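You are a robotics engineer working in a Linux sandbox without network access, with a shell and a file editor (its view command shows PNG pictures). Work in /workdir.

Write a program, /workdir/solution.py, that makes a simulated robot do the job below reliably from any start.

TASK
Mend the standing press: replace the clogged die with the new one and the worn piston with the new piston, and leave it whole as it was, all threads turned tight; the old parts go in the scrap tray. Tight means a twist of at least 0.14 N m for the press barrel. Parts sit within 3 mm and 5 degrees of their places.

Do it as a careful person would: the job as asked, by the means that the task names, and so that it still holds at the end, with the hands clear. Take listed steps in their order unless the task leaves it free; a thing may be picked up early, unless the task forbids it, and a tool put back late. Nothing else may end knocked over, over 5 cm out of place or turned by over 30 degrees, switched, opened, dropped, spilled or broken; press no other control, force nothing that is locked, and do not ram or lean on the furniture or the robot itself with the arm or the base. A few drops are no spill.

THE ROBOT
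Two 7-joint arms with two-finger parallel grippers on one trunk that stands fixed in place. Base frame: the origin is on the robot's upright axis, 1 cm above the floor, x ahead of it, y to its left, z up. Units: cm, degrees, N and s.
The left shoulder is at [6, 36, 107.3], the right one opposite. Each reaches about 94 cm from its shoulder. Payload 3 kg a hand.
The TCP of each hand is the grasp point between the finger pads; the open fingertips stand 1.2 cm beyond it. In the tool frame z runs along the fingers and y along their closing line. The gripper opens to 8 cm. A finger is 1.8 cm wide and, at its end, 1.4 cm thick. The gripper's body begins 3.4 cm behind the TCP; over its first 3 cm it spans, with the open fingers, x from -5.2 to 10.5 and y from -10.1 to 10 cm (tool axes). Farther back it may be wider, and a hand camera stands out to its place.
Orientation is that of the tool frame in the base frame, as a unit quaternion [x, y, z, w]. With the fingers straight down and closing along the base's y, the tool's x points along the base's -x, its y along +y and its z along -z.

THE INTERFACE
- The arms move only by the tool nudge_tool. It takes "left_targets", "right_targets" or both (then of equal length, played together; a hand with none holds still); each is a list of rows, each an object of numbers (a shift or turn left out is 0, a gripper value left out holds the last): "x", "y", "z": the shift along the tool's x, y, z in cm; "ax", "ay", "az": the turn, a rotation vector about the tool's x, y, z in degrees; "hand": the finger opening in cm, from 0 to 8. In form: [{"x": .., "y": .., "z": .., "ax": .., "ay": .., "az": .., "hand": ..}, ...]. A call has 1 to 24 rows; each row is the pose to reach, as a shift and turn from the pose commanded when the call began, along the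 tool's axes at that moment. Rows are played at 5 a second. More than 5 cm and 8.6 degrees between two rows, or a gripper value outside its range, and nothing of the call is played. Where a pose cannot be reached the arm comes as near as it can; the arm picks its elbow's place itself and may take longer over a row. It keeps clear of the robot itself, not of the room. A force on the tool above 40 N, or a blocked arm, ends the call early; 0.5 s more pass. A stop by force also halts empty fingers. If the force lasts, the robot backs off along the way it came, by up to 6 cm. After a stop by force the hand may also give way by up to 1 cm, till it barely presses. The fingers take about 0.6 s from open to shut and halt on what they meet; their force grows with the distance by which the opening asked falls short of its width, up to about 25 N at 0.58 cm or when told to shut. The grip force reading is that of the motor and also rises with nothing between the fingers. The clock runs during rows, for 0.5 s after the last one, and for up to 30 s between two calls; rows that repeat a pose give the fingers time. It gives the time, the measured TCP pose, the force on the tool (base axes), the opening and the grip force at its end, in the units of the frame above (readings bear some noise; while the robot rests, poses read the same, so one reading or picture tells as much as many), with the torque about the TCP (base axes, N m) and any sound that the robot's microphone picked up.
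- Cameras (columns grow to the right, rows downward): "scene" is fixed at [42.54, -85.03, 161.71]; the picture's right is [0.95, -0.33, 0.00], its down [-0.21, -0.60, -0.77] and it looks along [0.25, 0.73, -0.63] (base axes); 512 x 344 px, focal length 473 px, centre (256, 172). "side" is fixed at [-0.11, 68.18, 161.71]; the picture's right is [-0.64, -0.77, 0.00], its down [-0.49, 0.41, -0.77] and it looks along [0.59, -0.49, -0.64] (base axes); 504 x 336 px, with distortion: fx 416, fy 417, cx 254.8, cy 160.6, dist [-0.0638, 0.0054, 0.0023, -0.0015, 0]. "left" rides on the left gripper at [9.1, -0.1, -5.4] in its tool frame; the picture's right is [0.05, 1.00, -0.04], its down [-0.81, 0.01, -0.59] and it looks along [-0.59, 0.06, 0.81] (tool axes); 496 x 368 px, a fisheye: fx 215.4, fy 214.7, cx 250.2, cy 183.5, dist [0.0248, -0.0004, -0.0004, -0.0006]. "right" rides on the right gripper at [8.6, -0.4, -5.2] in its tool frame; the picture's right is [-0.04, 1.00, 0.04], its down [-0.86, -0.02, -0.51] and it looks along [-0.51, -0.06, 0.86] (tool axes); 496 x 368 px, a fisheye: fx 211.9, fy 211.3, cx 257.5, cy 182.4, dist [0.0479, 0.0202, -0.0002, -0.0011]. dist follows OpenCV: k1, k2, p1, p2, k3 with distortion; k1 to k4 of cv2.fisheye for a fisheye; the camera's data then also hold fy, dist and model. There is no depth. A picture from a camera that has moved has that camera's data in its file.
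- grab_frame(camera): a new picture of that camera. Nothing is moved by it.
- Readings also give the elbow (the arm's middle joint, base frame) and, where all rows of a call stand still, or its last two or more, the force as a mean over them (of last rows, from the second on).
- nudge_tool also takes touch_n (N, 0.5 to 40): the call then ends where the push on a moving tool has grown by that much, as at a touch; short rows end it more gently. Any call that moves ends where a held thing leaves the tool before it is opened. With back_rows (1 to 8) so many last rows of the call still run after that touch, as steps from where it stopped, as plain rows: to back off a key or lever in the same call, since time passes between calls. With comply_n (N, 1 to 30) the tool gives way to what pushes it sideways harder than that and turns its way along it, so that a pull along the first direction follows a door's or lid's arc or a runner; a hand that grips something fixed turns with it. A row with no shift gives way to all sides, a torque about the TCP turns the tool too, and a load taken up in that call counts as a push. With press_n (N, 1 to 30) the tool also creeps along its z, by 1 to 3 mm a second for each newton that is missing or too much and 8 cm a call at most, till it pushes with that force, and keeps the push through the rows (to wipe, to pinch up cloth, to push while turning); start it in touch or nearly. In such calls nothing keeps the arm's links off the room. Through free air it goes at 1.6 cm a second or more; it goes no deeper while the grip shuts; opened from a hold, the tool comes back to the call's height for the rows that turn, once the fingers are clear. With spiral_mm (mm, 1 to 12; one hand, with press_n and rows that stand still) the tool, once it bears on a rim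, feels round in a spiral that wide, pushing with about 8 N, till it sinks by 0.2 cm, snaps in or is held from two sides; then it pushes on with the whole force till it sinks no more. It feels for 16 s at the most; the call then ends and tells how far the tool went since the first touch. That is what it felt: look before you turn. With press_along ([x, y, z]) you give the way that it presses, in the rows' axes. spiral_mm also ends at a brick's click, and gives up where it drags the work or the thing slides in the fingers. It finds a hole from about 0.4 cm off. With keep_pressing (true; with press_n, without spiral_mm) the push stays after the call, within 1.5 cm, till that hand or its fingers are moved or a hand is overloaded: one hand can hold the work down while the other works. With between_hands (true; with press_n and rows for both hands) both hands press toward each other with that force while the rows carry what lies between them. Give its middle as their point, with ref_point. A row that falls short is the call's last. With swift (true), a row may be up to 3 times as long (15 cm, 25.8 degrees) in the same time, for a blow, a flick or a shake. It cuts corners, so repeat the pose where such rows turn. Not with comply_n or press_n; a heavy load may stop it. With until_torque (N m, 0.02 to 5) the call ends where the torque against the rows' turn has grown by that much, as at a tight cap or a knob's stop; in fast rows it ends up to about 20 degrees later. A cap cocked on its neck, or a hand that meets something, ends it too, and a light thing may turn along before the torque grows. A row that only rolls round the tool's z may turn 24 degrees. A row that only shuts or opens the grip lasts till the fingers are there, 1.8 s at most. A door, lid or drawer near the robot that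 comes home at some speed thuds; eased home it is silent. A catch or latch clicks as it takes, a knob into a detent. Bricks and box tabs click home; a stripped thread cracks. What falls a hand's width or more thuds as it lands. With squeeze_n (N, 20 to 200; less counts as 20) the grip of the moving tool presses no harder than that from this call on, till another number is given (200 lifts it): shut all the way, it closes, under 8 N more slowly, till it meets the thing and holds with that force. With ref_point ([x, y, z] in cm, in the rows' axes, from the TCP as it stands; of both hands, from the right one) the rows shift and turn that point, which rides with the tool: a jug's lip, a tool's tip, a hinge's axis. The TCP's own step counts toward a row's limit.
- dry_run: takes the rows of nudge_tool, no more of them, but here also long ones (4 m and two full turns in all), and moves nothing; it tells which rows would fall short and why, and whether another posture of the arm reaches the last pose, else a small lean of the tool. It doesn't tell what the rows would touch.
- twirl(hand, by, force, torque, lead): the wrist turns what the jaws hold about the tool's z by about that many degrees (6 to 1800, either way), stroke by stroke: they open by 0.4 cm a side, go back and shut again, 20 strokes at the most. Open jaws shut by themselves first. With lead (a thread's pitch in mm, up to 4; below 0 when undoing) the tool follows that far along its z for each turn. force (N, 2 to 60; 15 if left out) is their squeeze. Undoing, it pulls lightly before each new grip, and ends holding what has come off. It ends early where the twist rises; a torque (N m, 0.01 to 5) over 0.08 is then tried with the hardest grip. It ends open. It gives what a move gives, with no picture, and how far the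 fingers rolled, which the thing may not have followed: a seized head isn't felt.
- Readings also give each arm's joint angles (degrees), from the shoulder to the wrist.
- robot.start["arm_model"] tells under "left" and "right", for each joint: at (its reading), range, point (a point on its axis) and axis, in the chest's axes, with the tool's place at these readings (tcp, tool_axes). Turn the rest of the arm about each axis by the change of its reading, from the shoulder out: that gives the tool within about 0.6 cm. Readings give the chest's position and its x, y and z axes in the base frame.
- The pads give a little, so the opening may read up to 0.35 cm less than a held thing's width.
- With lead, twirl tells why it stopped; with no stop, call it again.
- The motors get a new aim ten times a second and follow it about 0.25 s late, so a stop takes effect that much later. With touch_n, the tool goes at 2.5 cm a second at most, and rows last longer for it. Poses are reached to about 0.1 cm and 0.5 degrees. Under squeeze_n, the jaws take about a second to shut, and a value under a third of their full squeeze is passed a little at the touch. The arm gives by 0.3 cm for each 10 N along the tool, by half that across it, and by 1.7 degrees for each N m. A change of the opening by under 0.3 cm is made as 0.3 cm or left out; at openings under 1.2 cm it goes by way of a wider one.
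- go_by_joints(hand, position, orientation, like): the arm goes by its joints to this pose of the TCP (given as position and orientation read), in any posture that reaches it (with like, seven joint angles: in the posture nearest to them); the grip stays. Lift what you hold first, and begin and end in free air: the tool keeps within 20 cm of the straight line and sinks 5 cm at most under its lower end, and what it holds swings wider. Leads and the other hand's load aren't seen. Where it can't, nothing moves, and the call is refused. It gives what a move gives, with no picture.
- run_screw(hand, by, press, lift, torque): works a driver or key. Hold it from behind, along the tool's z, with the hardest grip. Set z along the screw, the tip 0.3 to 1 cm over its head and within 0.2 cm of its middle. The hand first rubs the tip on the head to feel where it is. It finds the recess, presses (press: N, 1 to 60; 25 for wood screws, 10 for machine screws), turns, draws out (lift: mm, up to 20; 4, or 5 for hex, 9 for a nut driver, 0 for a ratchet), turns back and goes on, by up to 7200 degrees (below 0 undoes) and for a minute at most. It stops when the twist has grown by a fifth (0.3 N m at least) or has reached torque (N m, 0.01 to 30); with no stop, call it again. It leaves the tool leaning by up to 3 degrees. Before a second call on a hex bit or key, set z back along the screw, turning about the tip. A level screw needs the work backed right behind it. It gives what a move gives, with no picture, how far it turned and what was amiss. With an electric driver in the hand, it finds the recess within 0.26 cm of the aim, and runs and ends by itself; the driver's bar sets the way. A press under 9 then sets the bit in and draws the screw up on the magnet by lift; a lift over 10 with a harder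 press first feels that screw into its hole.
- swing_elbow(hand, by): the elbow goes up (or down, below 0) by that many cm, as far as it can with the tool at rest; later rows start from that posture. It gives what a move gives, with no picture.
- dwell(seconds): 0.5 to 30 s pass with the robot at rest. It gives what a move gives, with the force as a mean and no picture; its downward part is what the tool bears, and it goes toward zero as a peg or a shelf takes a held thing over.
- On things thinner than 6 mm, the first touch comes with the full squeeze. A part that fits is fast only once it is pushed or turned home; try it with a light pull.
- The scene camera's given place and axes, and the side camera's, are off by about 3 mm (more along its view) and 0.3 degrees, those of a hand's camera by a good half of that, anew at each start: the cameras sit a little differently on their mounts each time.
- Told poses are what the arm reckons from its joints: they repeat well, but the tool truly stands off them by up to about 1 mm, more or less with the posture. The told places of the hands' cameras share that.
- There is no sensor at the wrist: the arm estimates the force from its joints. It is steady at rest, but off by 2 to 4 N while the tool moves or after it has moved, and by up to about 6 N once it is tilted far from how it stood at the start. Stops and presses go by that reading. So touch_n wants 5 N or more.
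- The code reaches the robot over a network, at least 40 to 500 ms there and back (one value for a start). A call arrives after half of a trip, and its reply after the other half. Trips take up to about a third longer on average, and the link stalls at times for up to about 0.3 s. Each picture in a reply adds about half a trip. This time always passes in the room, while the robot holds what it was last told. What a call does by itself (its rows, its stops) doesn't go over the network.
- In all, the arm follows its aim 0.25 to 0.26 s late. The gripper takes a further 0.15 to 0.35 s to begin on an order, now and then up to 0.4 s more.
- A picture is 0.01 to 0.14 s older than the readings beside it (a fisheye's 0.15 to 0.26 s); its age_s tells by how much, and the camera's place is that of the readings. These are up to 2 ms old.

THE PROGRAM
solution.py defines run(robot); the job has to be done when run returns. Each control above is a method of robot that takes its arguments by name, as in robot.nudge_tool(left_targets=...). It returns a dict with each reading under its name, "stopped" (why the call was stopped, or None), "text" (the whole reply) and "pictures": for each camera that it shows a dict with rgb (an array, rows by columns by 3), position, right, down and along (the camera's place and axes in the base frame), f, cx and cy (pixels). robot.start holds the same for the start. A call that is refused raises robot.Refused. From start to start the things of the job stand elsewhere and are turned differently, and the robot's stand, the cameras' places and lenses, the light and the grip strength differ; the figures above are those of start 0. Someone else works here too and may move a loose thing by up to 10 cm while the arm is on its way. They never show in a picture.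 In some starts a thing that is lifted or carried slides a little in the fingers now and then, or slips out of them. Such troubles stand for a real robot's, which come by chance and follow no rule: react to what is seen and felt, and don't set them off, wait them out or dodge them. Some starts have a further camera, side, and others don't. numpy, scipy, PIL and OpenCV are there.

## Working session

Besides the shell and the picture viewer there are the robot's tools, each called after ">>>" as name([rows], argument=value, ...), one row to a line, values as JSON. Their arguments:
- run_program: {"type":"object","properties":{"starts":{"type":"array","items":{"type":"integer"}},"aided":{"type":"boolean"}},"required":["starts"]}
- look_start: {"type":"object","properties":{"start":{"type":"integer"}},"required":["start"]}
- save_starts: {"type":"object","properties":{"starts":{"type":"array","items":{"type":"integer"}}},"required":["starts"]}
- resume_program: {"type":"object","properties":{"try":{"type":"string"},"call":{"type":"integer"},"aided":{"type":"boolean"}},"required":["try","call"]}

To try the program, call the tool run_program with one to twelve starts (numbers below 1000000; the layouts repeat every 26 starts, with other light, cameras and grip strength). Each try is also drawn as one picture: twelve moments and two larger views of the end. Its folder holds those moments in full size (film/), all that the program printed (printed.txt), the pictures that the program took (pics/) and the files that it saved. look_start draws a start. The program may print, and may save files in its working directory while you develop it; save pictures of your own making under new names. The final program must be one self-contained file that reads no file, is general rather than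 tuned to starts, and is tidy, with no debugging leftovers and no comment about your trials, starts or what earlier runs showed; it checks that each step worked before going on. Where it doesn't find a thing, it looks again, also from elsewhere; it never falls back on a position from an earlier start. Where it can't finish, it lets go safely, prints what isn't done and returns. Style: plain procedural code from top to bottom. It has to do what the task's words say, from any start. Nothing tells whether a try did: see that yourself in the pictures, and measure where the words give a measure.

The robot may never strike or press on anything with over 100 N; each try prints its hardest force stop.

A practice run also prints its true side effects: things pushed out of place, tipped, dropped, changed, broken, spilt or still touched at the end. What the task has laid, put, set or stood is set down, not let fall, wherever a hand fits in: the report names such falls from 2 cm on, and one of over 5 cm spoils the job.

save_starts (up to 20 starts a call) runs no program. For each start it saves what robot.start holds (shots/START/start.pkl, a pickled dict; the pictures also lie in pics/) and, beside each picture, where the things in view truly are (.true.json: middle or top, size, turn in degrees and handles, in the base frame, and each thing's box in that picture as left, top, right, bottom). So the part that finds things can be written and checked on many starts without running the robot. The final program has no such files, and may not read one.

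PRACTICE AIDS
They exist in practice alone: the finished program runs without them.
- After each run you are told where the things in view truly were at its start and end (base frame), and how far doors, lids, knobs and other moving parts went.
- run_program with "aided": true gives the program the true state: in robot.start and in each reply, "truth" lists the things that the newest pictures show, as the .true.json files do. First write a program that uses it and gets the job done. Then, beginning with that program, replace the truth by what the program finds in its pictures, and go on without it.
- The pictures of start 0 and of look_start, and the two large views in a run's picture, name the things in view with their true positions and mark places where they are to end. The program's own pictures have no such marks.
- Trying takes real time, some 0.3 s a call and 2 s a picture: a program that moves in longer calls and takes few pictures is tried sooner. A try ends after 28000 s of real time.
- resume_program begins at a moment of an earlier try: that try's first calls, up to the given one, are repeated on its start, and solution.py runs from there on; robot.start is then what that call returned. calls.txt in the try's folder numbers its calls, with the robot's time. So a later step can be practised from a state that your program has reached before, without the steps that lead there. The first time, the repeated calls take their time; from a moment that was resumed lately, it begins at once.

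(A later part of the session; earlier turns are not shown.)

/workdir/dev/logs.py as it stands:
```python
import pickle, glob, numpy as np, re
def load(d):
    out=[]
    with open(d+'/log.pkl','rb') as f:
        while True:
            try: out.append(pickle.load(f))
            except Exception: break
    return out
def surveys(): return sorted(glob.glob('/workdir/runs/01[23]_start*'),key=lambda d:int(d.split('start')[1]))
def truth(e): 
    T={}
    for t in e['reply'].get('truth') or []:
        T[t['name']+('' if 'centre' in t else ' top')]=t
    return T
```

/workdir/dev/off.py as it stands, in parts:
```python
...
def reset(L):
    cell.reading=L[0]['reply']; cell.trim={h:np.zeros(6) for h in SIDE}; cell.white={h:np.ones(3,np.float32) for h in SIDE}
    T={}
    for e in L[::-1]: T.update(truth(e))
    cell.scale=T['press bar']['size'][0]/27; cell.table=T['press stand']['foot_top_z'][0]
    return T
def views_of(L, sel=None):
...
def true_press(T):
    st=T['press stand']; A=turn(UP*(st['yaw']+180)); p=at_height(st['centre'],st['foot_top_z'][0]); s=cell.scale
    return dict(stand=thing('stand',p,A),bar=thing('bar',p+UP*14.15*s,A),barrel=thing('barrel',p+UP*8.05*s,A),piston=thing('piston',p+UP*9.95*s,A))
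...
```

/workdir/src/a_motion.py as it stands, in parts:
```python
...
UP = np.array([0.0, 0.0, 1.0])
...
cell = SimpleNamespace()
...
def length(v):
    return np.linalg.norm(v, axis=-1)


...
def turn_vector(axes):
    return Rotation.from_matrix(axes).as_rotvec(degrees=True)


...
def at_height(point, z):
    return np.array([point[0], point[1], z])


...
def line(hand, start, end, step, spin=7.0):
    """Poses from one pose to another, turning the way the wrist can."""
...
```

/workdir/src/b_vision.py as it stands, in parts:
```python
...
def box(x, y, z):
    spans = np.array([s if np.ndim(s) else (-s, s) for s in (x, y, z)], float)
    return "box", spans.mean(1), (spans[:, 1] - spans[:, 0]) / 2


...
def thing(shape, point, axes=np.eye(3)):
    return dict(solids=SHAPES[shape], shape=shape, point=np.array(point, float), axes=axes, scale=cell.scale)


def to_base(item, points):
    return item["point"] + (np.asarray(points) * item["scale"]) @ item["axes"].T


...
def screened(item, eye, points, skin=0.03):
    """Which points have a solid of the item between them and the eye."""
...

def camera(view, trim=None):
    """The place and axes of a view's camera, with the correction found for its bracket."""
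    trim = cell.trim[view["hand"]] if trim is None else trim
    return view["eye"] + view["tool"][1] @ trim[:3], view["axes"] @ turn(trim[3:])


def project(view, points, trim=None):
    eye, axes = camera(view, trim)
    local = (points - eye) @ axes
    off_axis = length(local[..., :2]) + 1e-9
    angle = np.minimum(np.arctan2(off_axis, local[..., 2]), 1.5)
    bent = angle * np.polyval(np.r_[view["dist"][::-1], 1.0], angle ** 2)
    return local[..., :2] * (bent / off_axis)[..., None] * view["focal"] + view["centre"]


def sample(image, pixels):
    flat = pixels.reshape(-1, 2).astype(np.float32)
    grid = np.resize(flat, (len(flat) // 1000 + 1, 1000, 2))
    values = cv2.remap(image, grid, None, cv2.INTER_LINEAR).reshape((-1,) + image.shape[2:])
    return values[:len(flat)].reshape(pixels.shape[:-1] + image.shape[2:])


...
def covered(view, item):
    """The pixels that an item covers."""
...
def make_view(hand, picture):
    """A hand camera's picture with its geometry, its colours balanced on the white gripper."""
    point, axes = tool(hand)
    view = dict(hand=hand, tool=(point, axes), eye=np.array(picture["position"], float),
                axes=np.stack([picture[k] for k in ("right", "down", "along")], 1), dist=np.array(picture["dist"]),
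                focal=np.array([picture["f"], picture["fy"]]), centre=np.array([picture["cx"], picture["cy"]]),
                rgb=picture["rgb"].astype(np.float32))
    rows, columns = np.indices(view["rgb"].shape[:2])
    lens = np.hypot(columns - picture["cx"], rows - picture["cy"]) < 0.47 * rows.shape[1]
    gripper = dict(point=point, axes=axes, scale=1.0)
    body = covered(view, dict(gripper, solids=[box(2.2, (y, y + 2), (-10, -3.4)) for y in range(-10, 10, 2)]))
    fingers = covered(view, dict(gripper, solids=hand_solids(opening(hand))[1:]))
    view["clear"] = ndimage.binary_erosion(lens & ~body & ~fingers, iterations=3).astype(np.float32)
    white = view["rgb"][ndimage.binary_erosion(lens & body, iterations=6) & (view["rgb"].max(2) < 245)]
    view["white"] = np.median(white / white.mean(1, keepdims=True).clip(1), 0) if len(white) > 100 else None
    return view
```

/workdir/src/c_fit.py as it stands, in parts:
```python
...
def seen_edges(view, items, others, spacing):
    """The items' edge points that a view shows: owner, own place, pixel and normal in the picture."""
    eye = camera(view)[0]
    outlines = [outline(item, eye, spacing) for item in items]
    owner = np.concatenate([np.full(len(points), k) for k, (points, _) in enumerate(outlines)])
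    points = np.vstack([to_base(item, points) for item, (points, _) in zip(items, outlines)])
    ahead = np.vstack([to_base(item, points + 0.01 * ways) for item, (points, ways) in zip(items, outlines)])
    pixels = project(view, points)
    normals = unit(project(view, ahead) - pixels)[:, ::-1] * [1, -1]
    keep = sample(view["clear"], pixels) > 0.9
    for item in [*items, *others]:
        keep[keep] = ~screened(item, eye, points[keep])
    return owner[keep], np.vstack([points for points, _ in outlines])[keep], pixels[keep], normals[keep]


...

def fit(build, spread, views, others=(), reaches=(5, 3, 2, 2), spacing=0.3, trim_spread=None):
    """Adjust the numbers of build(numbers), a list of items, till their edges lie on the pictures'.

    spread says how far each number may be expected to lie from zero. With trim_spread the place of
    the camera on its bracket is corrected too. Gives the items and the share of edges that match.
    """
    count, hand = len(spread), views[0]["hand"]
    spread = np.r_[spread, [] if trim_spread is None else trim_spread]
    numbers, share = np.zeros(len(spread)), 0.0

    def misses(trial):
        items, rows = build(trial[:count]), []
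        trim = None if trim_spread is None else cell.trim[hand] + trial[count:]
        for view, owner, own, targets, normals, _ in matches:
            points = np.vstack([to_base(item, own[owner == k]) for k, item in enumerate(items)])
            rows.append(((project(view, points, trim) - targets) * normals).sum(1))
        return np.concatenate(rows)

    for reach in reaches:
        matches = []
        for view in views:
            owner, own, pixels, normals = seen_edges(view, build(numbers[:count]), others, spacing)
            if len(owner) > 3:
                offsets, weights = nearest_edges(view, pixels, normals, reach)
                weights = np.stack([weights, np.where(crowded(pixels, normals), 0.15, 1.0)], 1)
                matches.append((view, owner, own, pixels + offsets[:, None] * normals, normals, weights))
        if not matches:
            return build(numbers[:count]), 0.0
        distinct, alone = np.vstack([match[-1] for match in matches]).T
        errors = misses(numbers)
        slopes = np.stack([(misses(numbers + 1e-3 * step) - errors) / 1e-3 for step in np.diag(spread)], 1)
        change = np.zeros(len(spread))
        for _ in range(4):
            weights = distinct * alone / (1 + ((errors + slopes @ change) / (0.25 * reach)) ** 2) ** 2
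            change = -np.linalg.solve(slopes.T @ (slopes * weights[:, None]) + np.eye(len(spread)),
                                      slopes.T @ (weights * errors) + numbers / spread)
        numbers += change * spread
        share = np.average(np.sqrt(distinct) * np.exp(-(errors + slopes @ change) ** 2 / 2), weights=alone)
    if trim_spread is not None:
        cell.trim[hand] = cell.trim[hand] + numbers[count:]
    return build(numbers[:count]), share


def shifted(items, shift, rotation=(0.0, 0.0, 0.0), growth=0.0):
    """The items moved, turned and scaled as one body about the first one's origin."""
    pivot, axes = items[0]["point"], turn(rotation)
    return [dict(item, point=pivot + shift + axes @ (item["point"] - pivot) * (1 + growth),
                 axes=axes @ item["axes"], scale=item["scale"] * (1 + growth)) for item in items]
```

View /workdir/v/a.png

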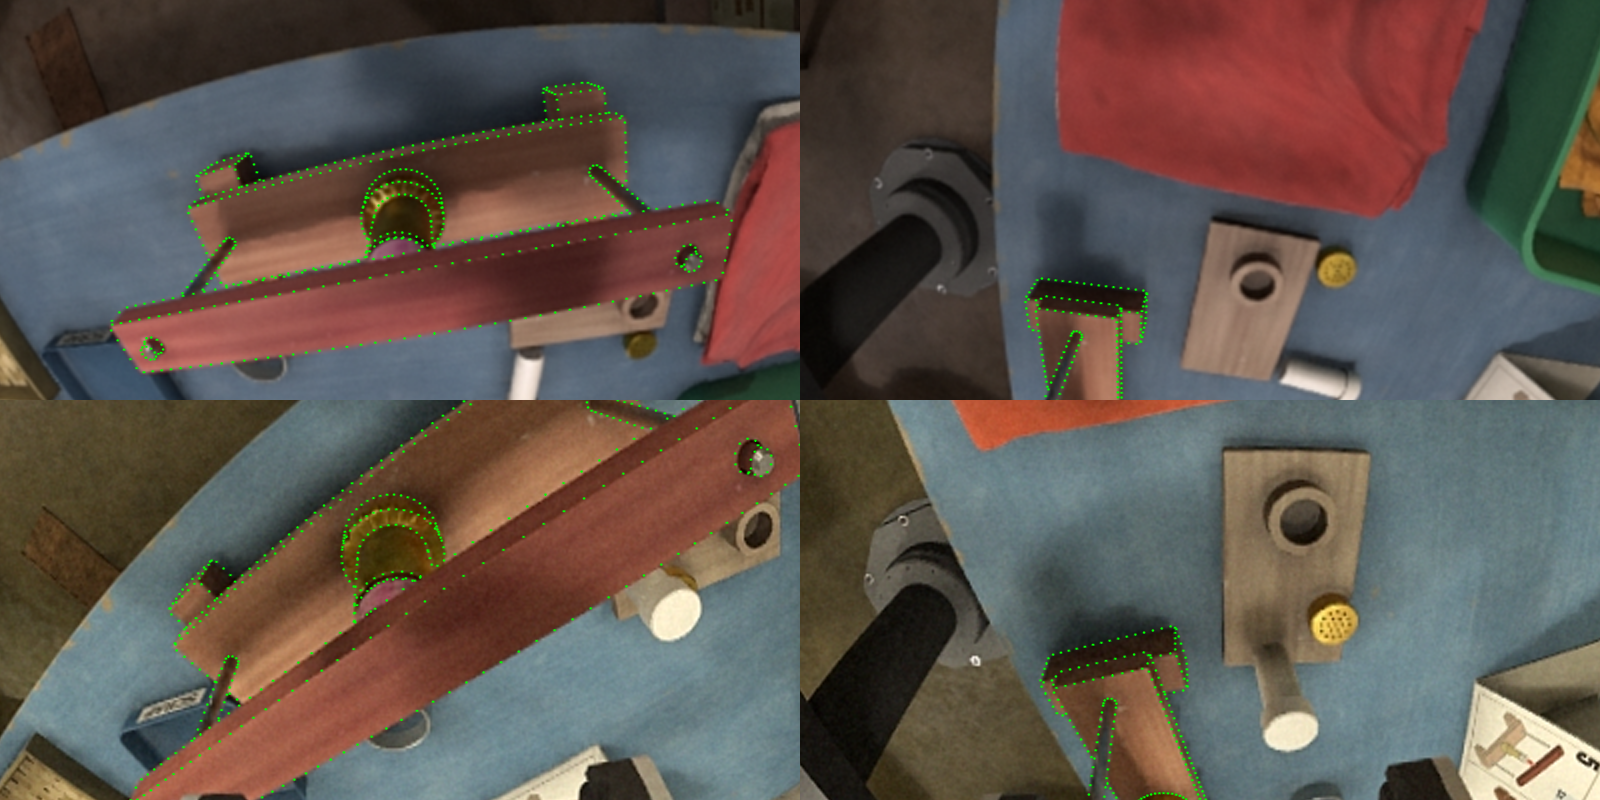

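```bash
cd /workdir && python - <<'E'
exec(open('dev/shape.py').read())
for d in surveys():
  if d[-2:] in ('30','49','43','32','27'):
    L=load(d); T=reset(L); V=views_of(L,range(5,12)); P=list(true_press(T).values())
    print(d,[(T[k]['tilt'],T[k]['foot_top_z'],T[k]['size']) for k in ('press stand','press bar')], V[0]['focal'],V[0]['centre'],V[0]['dist'].tolist())
    Q,sh=fit(lambda n:shifted(P,n[:3],n[3:6],n[6]),[1,1,1,3,3,3,.05],V,trim_spread=[.2,.2,.001,.2,.2,.2],spacing=.5,reaches=(5,5,3,3,2,2))
    print('  ',Q[0]['point']-P[0]['point'],turn_vector(Q[0]['axes']@P[0]['axes'].T),'%.4f %.2f'%(Q[0]['scale']/cell.scale,sh),cell.trim['left'])
    for v in V[:4]:
        Q2,s2=fit(lambda n:shifted(Q,n[:3],n[3:6]),[1,1,1,2,2,2],[v],reaches=(4,3,2,2),spacing=.5); print('     ',Q2[0]['point']-Q[0]['point'],turn_vector(Q2[0]['axes']@Q[0]['axes'].T),'%.2f'%s2)
E
```

```text
/workdir/runs/012_start27 [(0, [73.7, 89.4], [27.4, 9.1, 15.7]), (0, [87.4, 88.8], [27.4, 3.0, 1.4])] [216.3 215.7] [235.5 195. ] [0.072, -0.0081, -0.001, -0.0006]
   [ 0.02 -0.06 -0.28] [-0.06  0.02  0.2 ] 0.9995 0.87 [ 0.07  0.03 -0.    0.03  0.02  0.08]
      [-0.02  0.01 -0.06] [ 0.06  0.02 -0.  ] 0.89
      [0.02 0.02 0.01] [ 0.11 -0.09  0.08] 0.87
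      [-0.01 -0.03 -0.04] [-0.08  0.01 -0.  ] 0.91
      [ 0.02 -0.02  0.05] [-0.06  0.08  0.06] 0.88
/workdir/runs/012_start30 [(0, [73.5, 88.6], [26.5, 8.8, 15.1]), (0, [86.6, 88.0], [26.5, 2.9, 1.4])] [215.9 215.2] [251.4 187.4] [0.0382, 0.0175, 0.0024, -0.0006]
   [-0.07  0.01 -0.23] [-0.08  0.06 -0.03] 0.9983 0.36 [ 0.15 -0.16 -0.    0.01 -0.23  0.07]
      [-0.04 -0.01 -0.01] [-0.12 -0.23 -0.1 ] 0.80
      [ 0.04  0.06 -0.03] [-0.18  0.02 -0.1 ] 0.80
      [ 0.05 -0.01 -0.02] [ 0.25  0.25 -0.14] 0.89
      [-0.04 -0.06 -0.01] [ 0.07  0.07 -0.01] 0.81
/workdir/runs/012_start32 [(0, [73.5, 88.2], [25.7, 8.6, 14.7]), (0, [86.2, 87.6], [25.7, 2.9, 1.3])] [225.4 224.8] [257.4 187.9] [0.0438, 0.0081, 0.006, -0.0008]
   [ 0.07 -0.03 -0.02] [-0.02 -0.05 -0.17] 0.9973 0.68 [-0.05 -0.19 -0.   -0.03  0.   -0.06]
      [-0.03  0.01  0.  ] [0.16 0.02 0.05] 0.86
      [-0.    0.03  0.01] [-0.03 -0.03 -0.13] 0.85
      [ 0.01 -0.   -0.01] [ 0.02  0.01 -0.01] 0.84
      [ 0.02 -0.01  0.01] [-0.08 -0.07  0.03] 0.82
/workdir/runs/013_start43 [(0, [73.9, 90.1], [28.5, 9.5, 16.3]), (0, [88.0, 89.5], [28.5, 3.2, 1.5])] [220.3 219.6] [254.9 180.9] [0.0531, -0.0003, -0.0009, -0.0012]
   [-0.03 -0.08 -0.09] [-0.11  0.1  -0.29] 0.9960 0.62 [-0.13 -0.14 -0.    0.01  0.03 -0.13]
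      [ 0.    0.   -0.03] [ 0.21 -0.07  0.06] 0.77
      [ 0.08  0.05 -0.01] [ 0.08 -0.36 -0.09] 0.78
      [ 0.02 -0.02 -0.04] [-0.03 -0.02  0.01] 0.78
      [ 0.06 -0.05  0.05] [-0.06 -0.07  0.06] 0.74
/workdir/runs/013_start49 [(0, [73.8, 90.5], [29.2, 9.7, 16.7]), (0, [88.3, 89.8], [29.2, 3.2, 1.5])] [229.9 229.2] [241.5 186.7] [0.034, -0.0019, 0.0016, -0.0006]
   [ 0.07 -0.01 -0.07] [ 0.03 -0.04  0.27] 1.0025 0.45 [ 0.05 -0.26  0.   -0.12 -0.02 -0.36]
      [-0.04  0.05  0.01] [ 0.21  0.03 -0.09] 0.83
      [0.02 0.06 0.01] [-0.1  -0.03 -0.28] 0.82
      [ 0.05 -0.06 -0.02] [-0.09 -0.04 -0.13] 0.83
      [ 0.01 -0.07  0.03] [ 0.14 -0.11 -0.23] 0.83
```

```bash
cd /workdir && python - <<'E'
s=open('src/c_fit.py').read()
s=s.replace("""    count, hand = len(spread), views[0]["hand"]
    spread = np.r_[spread, [] if trim_spread is None else trim_spread]
""","""    count, hand = len(spread), views[0]["hand"]
    spread, trim = np.r_[spread, trim_spread], cell.trim[hand]
""")
s=s.replace("""        items, rows = build(trial[:count]), []
        trim = None if trim_spread is None else cell.trim[hand] + trial[count:]
""","""        items, rows = adopt(trial), []
""")
s=s.replace("""    def misses(trial):""","""    def adopt(trial):
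        if trim_spread:
            cell.trim[hand] = trim + trial[count:]
        return build(trial[:count])

    def misses(trial):""")
s=s.replace("project(view, points, trim)","project(view, points)").replace("build(numbers[:count])","adopt(numbers)").replace("trim_spread=None","trim_spread=()")
s=s.replace("""    if trim_spread is not None:
        cell.trim[hand] = cell.trim[hand] + numbers[count:]
""","")
open('src/c_fit.py','w').write(s)
s=open('src/b_vision.py').read()
s=s.replace("def camera(view, trim=None):","def camera(view):").replace(' if trim is None else trim','').replace("def project(view, points, trim=None):","def project(view, points):").replace("camera(view, trim)","camera(view)")
open('src/b_vision.py','w').write(s)
E
python - <<'E'
exec(open('dev/shape.py').read())
for d in surveys():
    L=load(d); T=reset(L); V=views_of(L,range(5,12)); P=list(true_press(T).values())
    Q4,sh=fit(lambda n:shifted(P,n[:3],UP*n[3],n[4]),[1,1,1,3,.05],V[:4],trim_spread=[.2,.2,.001,.2,.2,.2],spacing=.5); t4=cell.trim['left']; cell.trim['left']=np.zeros(6)
    Q,sh=fit(lambda n:shifted(P,n[:3],UP*n[3],n[4]),[1,1,1,3,.05],V,trim_spread=[.2,.2,.001,.2,.2,.2],spacing=.5)
    per=[]
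    for v in V:
        Q2,s2=fit(lambda n:shifted(Q,[n[0],n[1],0]),[1,1],[v],reaches=(2,2),spacing=.5); per.append(length(Q2[0]['point']-Q[0]['point']))
    print(d[-2:],Q[0]['point']-P[0]['point'],'%.4f %.2f'%(Q[0]['scale']/cell.scale,sh),(cell.trim['left']-t4)[:2],'%.2f'%np.max(per))
E
```

```text
26 [ 0.02  0.05 -0.15] 0.9984 0.84 [ 0.03 -0.03] 0.04
27 [ 0.02 -0.05 -0.29] 0.9999 0.88 [0.07 0.01] 0.03
28 [0.08 0.02 0.01] 0.9978 0.87 [0.01 0.03] 0.05
29 [-0.   -0.02 -0.1 ] 0.9989 0.84 [0.1 0. ] 0.03
30 [-0.05  0.01 -0.24] 0.9980 0.82 [0.14 0.01] 0.03
31 [ 0.02  0.03 -0.21] 0.9972 0.85 [ 0.03 -0.01] 0.03
32 [ 0.06 -0.03 -0.03] 0.9975 0.86 [-0.02 -0.01] 0.06
33 [ 0.06  0.04 -0.21] 0.9997 0.84 [-0.01 -0.02] 0.04
34 [-0.04  0.14 -0.37] 0.9988 0.84 [ 0.04 -0.03] 0.04
35 [-0.07 -0.01  0.02] 0.9996 0.86 [ 0.04 -0.01] 0.04
36 [-0.04 -0.04  0.12] 0.9991 0.87 [-0.02  0.01] 0.03
37 [ 0.05  0.06 -0.11] 1.0006 0.83 [ 0.08 -0.01] 0.06
38 [-0.07 -0.05 -0.06] 0.9995 0.76 [-0.09 -0.01] 0.03
39 [ 0.08 -0.05 -0.39] 1.0006 0.84 [0.08 0.01] 0.04
41 [-0.01 -0.02 -0.31] 0.9974 0.85 [ 0.18 -0.02] 0.10
42 [-0.03 -0.17  0.05] 0.9962 0.84 [-0.02 -0.03] 0.04
43 [-0.   -0.08 -0.12] 0.9972 0.77 [-0.08 -0.04] 0.04
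44 [-0.    0.09 -0.17] 0.9966 0.84 [ 0.09 -0.01] 0.04
45 [ 0.02  0.01 -0.38] 0.9977 0.83 [ 0.11 -0.03] 0.02
46 [-0.03  0.05 -0.36] 1.0003 0.79 [ 0.01 -0.03] 0.04
47 [0.02 0.06 0.03] 0.9971 0.83 [0.04 0.01] 0.02
48 [-0.01 -0.05 -0.19] 1.0002 0.84 [0.1 0. ] 0.04
49 [ 0.06 -0.02 -0.04] 1.0016 0.83 [ 0.02 -0.06] 0.03
51 [ 0.01  0.01 -0.2 ] 0.9984 0.84 [0.07 0.02] 0.03
```

```bash
cd /workdir && python - <<'E'
s=open('src/b_vision.py').read()
s=s.replace("white = view[\"rgb\"][ndimage.binary_erosion(lens & body, iterations=6) & (view[\"rgb\"].max(2) < 245)]","white = view[\"rgb\"][covered(view, dict(gripper, solids=[box(1.2, (y, y + 2), (-10, -3.9)) for y in range(-6, 6, 2)])) & lens & (view[\"rgb\"].max(2) < 245)]")
open('src/b_vision.py','w').write(s)
E
cat >> dev/off.py <<'E'
def true_part(t, shape):
    A=np.eye(3)
    if t['tilt']>45: A=None
    return thing(shape,t['centre'],A)
E
python - <<'E'
exec(open('dev/shape.py').read())
import matplotlib; matplotlib.use('Agg'); import matplotlib.pyplot as plt
D={}; rng=np.random.default_rng(0)
def lc(c): c=np.log(c+4); return np.stack([c[...,0]-c[...,1],c[...,2]-c[...,1]],-1)
for d in surveys():
    L=load(d); T=reset(L); V=views_of(L,range(5,16)); P=true_press(T)
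    ws=[v['white'] for v in V if v['white'] is not None]; w=np.mean(ws,0) if ws else np.ones(3); print(len(ws),w,end=';')
    s=cell.scale; st=P['stand']
    def pts(name,X,occ):
        for v in V:
            Y=X
            for o in occ: Y=Y[~screened(o,v['eye'],Y)]
            if not len(Y): continue
            u=project(v,Y); u=u[sample(v['clear'],u)>.9]
            if len(u): D.setdefault(name,[]).append(lc(sample(v['rgb'],u)/w))
    U=lambda a,b,c,n=10:rng.uniform(-1,1,(n,3))*[a,b,c]
    al=list(P.values()); pi=thing('piston',T['new piston']['centre'])
    pts('table',to_base(st,U(10,1,0)+[0,6,0]),al)
    pts('bench',to_base(st,U(3,2,0)+[7,0,4.65]),al)
    pts('bar',to_base(P['bar'],U(9,1,0)+[0,0,.7]),[])
    pts('barrel',to_base(P['barrel'],U(.8,.8,2.5)),[P['bar']])
    pts('worn',to_base(P['piston'],U(.5,.5,.2)+[0,0,2.2]),[P['bar']])
    pts('die',T['new die']['centre']+U(.8,.8,.3),al+[pi])
    pts('piston',T['new piston']['centre']+U(.6,.6,3 if T['new piston']['tilt']<45 else .5),al)
    pts('block',at_height(T['spares block']['centre'],cell.table+1.2)+U(2,2,0),al+[pi])
    pts('shirt',T['folded red t-shirt']['centre']+U(4,4,0),al+[pi])
plt.figure(figsize=(11,9))
for (k,x),c in zip(D.items(),['b','brown','r','olive','m','gold','k','c','g']):
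    x=np.vstack(x); plt.plot(x[:,0],x[:,1],'.',ms=2,label=k,color=dict(table='b',bench='brown',bar='r',barrel='olive',worn='m',die='gold',piston='k',block='c',shirt='g')[k])
plt.legend(markerscale=6); plt.grid(); plt.tight_layout(); plt.savefig('v/a.png',dpi=90)
E
```

```text
Traceback (most recent call last):
  File "<stdin>", line 2, in <module>
ModuleNotFoundError: No module named 'matplotlib'
```

View /workdir/v/a.png

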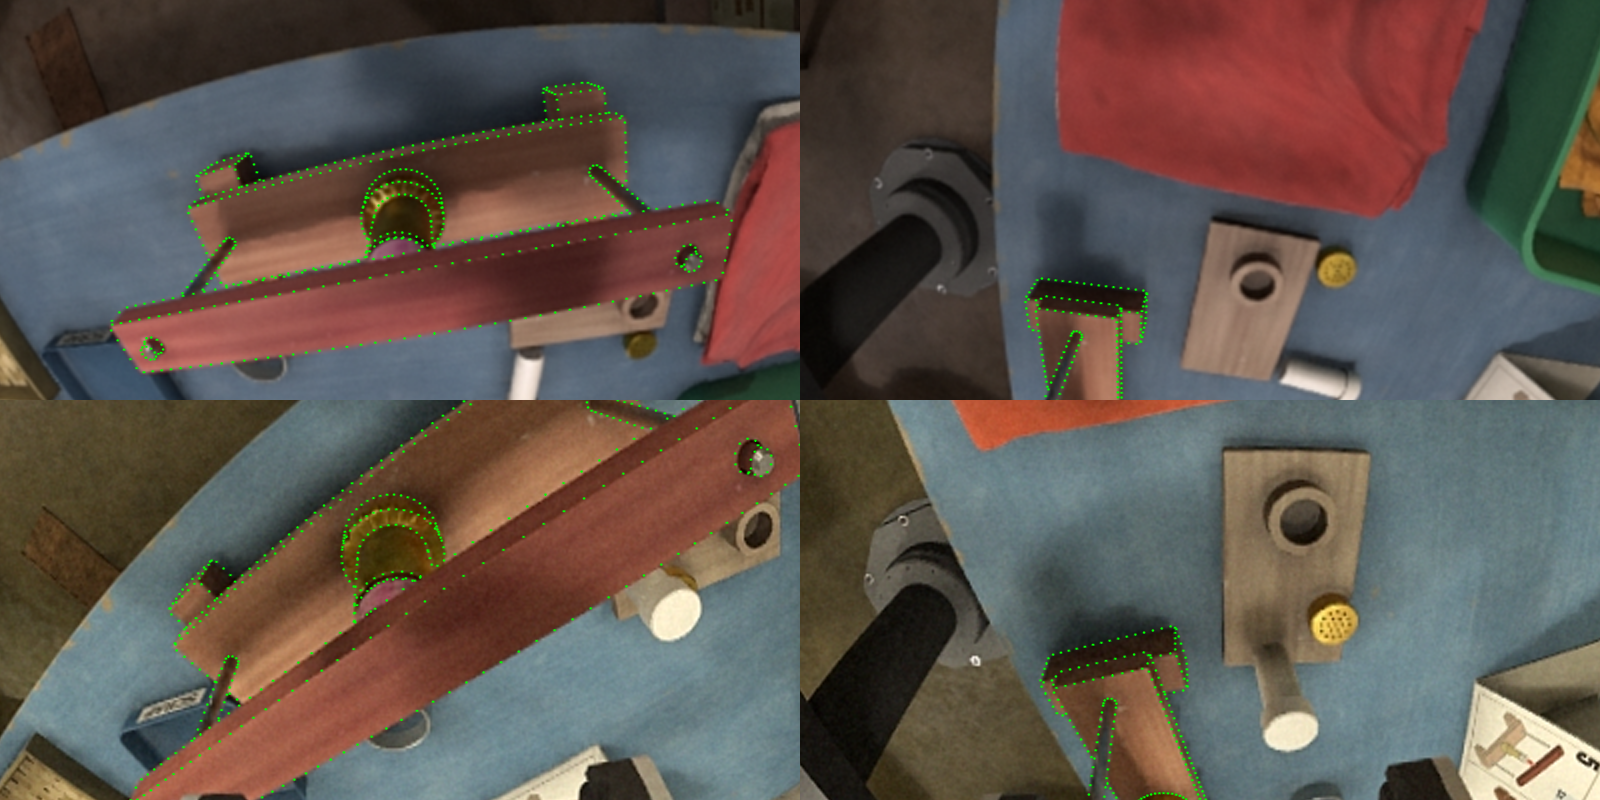

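```bash
cd /workdir && cat > dev/col.py <<'E'
exec(open('dev/shape.py').read())
D={}; rng=np.random.default_rng(0)
def lc(c): c=np.log(c+4); return np.stack([c[...,0]-c[...,1],c[...,2]-c[...,1]],-1)
for d in surveys():
    L=load(d); T=reset(L); V=views_of(L,range(5,16)); P=true_press(T)
    ws=[v['white'] for v in V if v['white'] is not None]; w=np.mean(ws,0) if ws else np.ones(3); print(len(ws),end=';')
    s=cell.scale; st=P['stand']
    def pts(name,X,occ):
        for v in V:
            Y=X
            for o in occ: Y=Y[~screened(o,v['eye'],Y)]
            if not len(Y): continue
            u=project(v,Y); u=u[sample(v['clear'],u)>.9]
            if len(u): D.setdefault(name,[]).append(lc(sample(v['rgb'],u)/w))
    U=lambda a,b,c,n=10:rng.uniform(-1,1,(n,3))*[a,b,c]
    al=list(P.values()); pi=thing('piston',T['new piston']['centre'])
    pts('table',to_base(st,U(10,1,0)+[0,6,0]),al)
    pts('bench',to_base(st,U(3,2,0)+[7,0,4.65]),al)
    pts('bar',to_base(P['bar'],U(9,1,0)+[0,0,.7]),[])
    pts('barrel',to_base(P['barrel'],U(.8,.8,2.5)),[P['bar']])
    pts('worn',to_base(P['piston'],U(.5,.5,.2)+[0,0,2.2]),[P['bar']])
    pts('die',T['new die']['centre']+U(.8,.8,.3),al+[pi])
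    pts('piston',T['new piston']['centre']+U(.6,.6,3 if T['new piston']['tilt']<45 else .5),al)
    pts('block',at_height(T['spares block']['centre'],cell.table+1.2)+U(2,2,0),al+[pi])
    pts('shirt',T['folded red t-shirt']['centre']+U(4,4,0),al+[pi])
im=np.full((800,800,3),255,np.uint8); f=lambda a,b:(int(350+a*250),int(200-b*250))
for g in np.arange(-2.5,2.1,.5):
    cv2.line(im,f(g,-9),f(g,9),(200,)*3); cv2.line(im,f(-9,g),f(9,g),(200,)*3); cv2.putText(im,str(g),(f(g,0)[0],12),0,.4,0); cv2.putText(im,str(g),(0,f(0,g)[1]),0,.4,0)
C=dict(table=(255,0,0),bench=(30,70,140),bar=(0,0,255),barrel=(0,128,128),worn=(255,0,255),die=(0,200,255),piston=(0,0,0),block=(255,200,0),shirt=(0,180,0))
for i,(k,x) in enumerate(D.items()):
    cv2.putText(im,k,(30,500+20*i),0,.6,C[k],2)
    for a,b in np.vstack(x): cv2.circle(im,f(a,b),1,C[k],-1)
cv2.imwrite('v/a.png',im)
E
python dev/col.py
```

```text
11;11;11;11;11;11;11;11;11;11;11;11;11;9;11;11;11;11;0;11;11;11;11;11;
```

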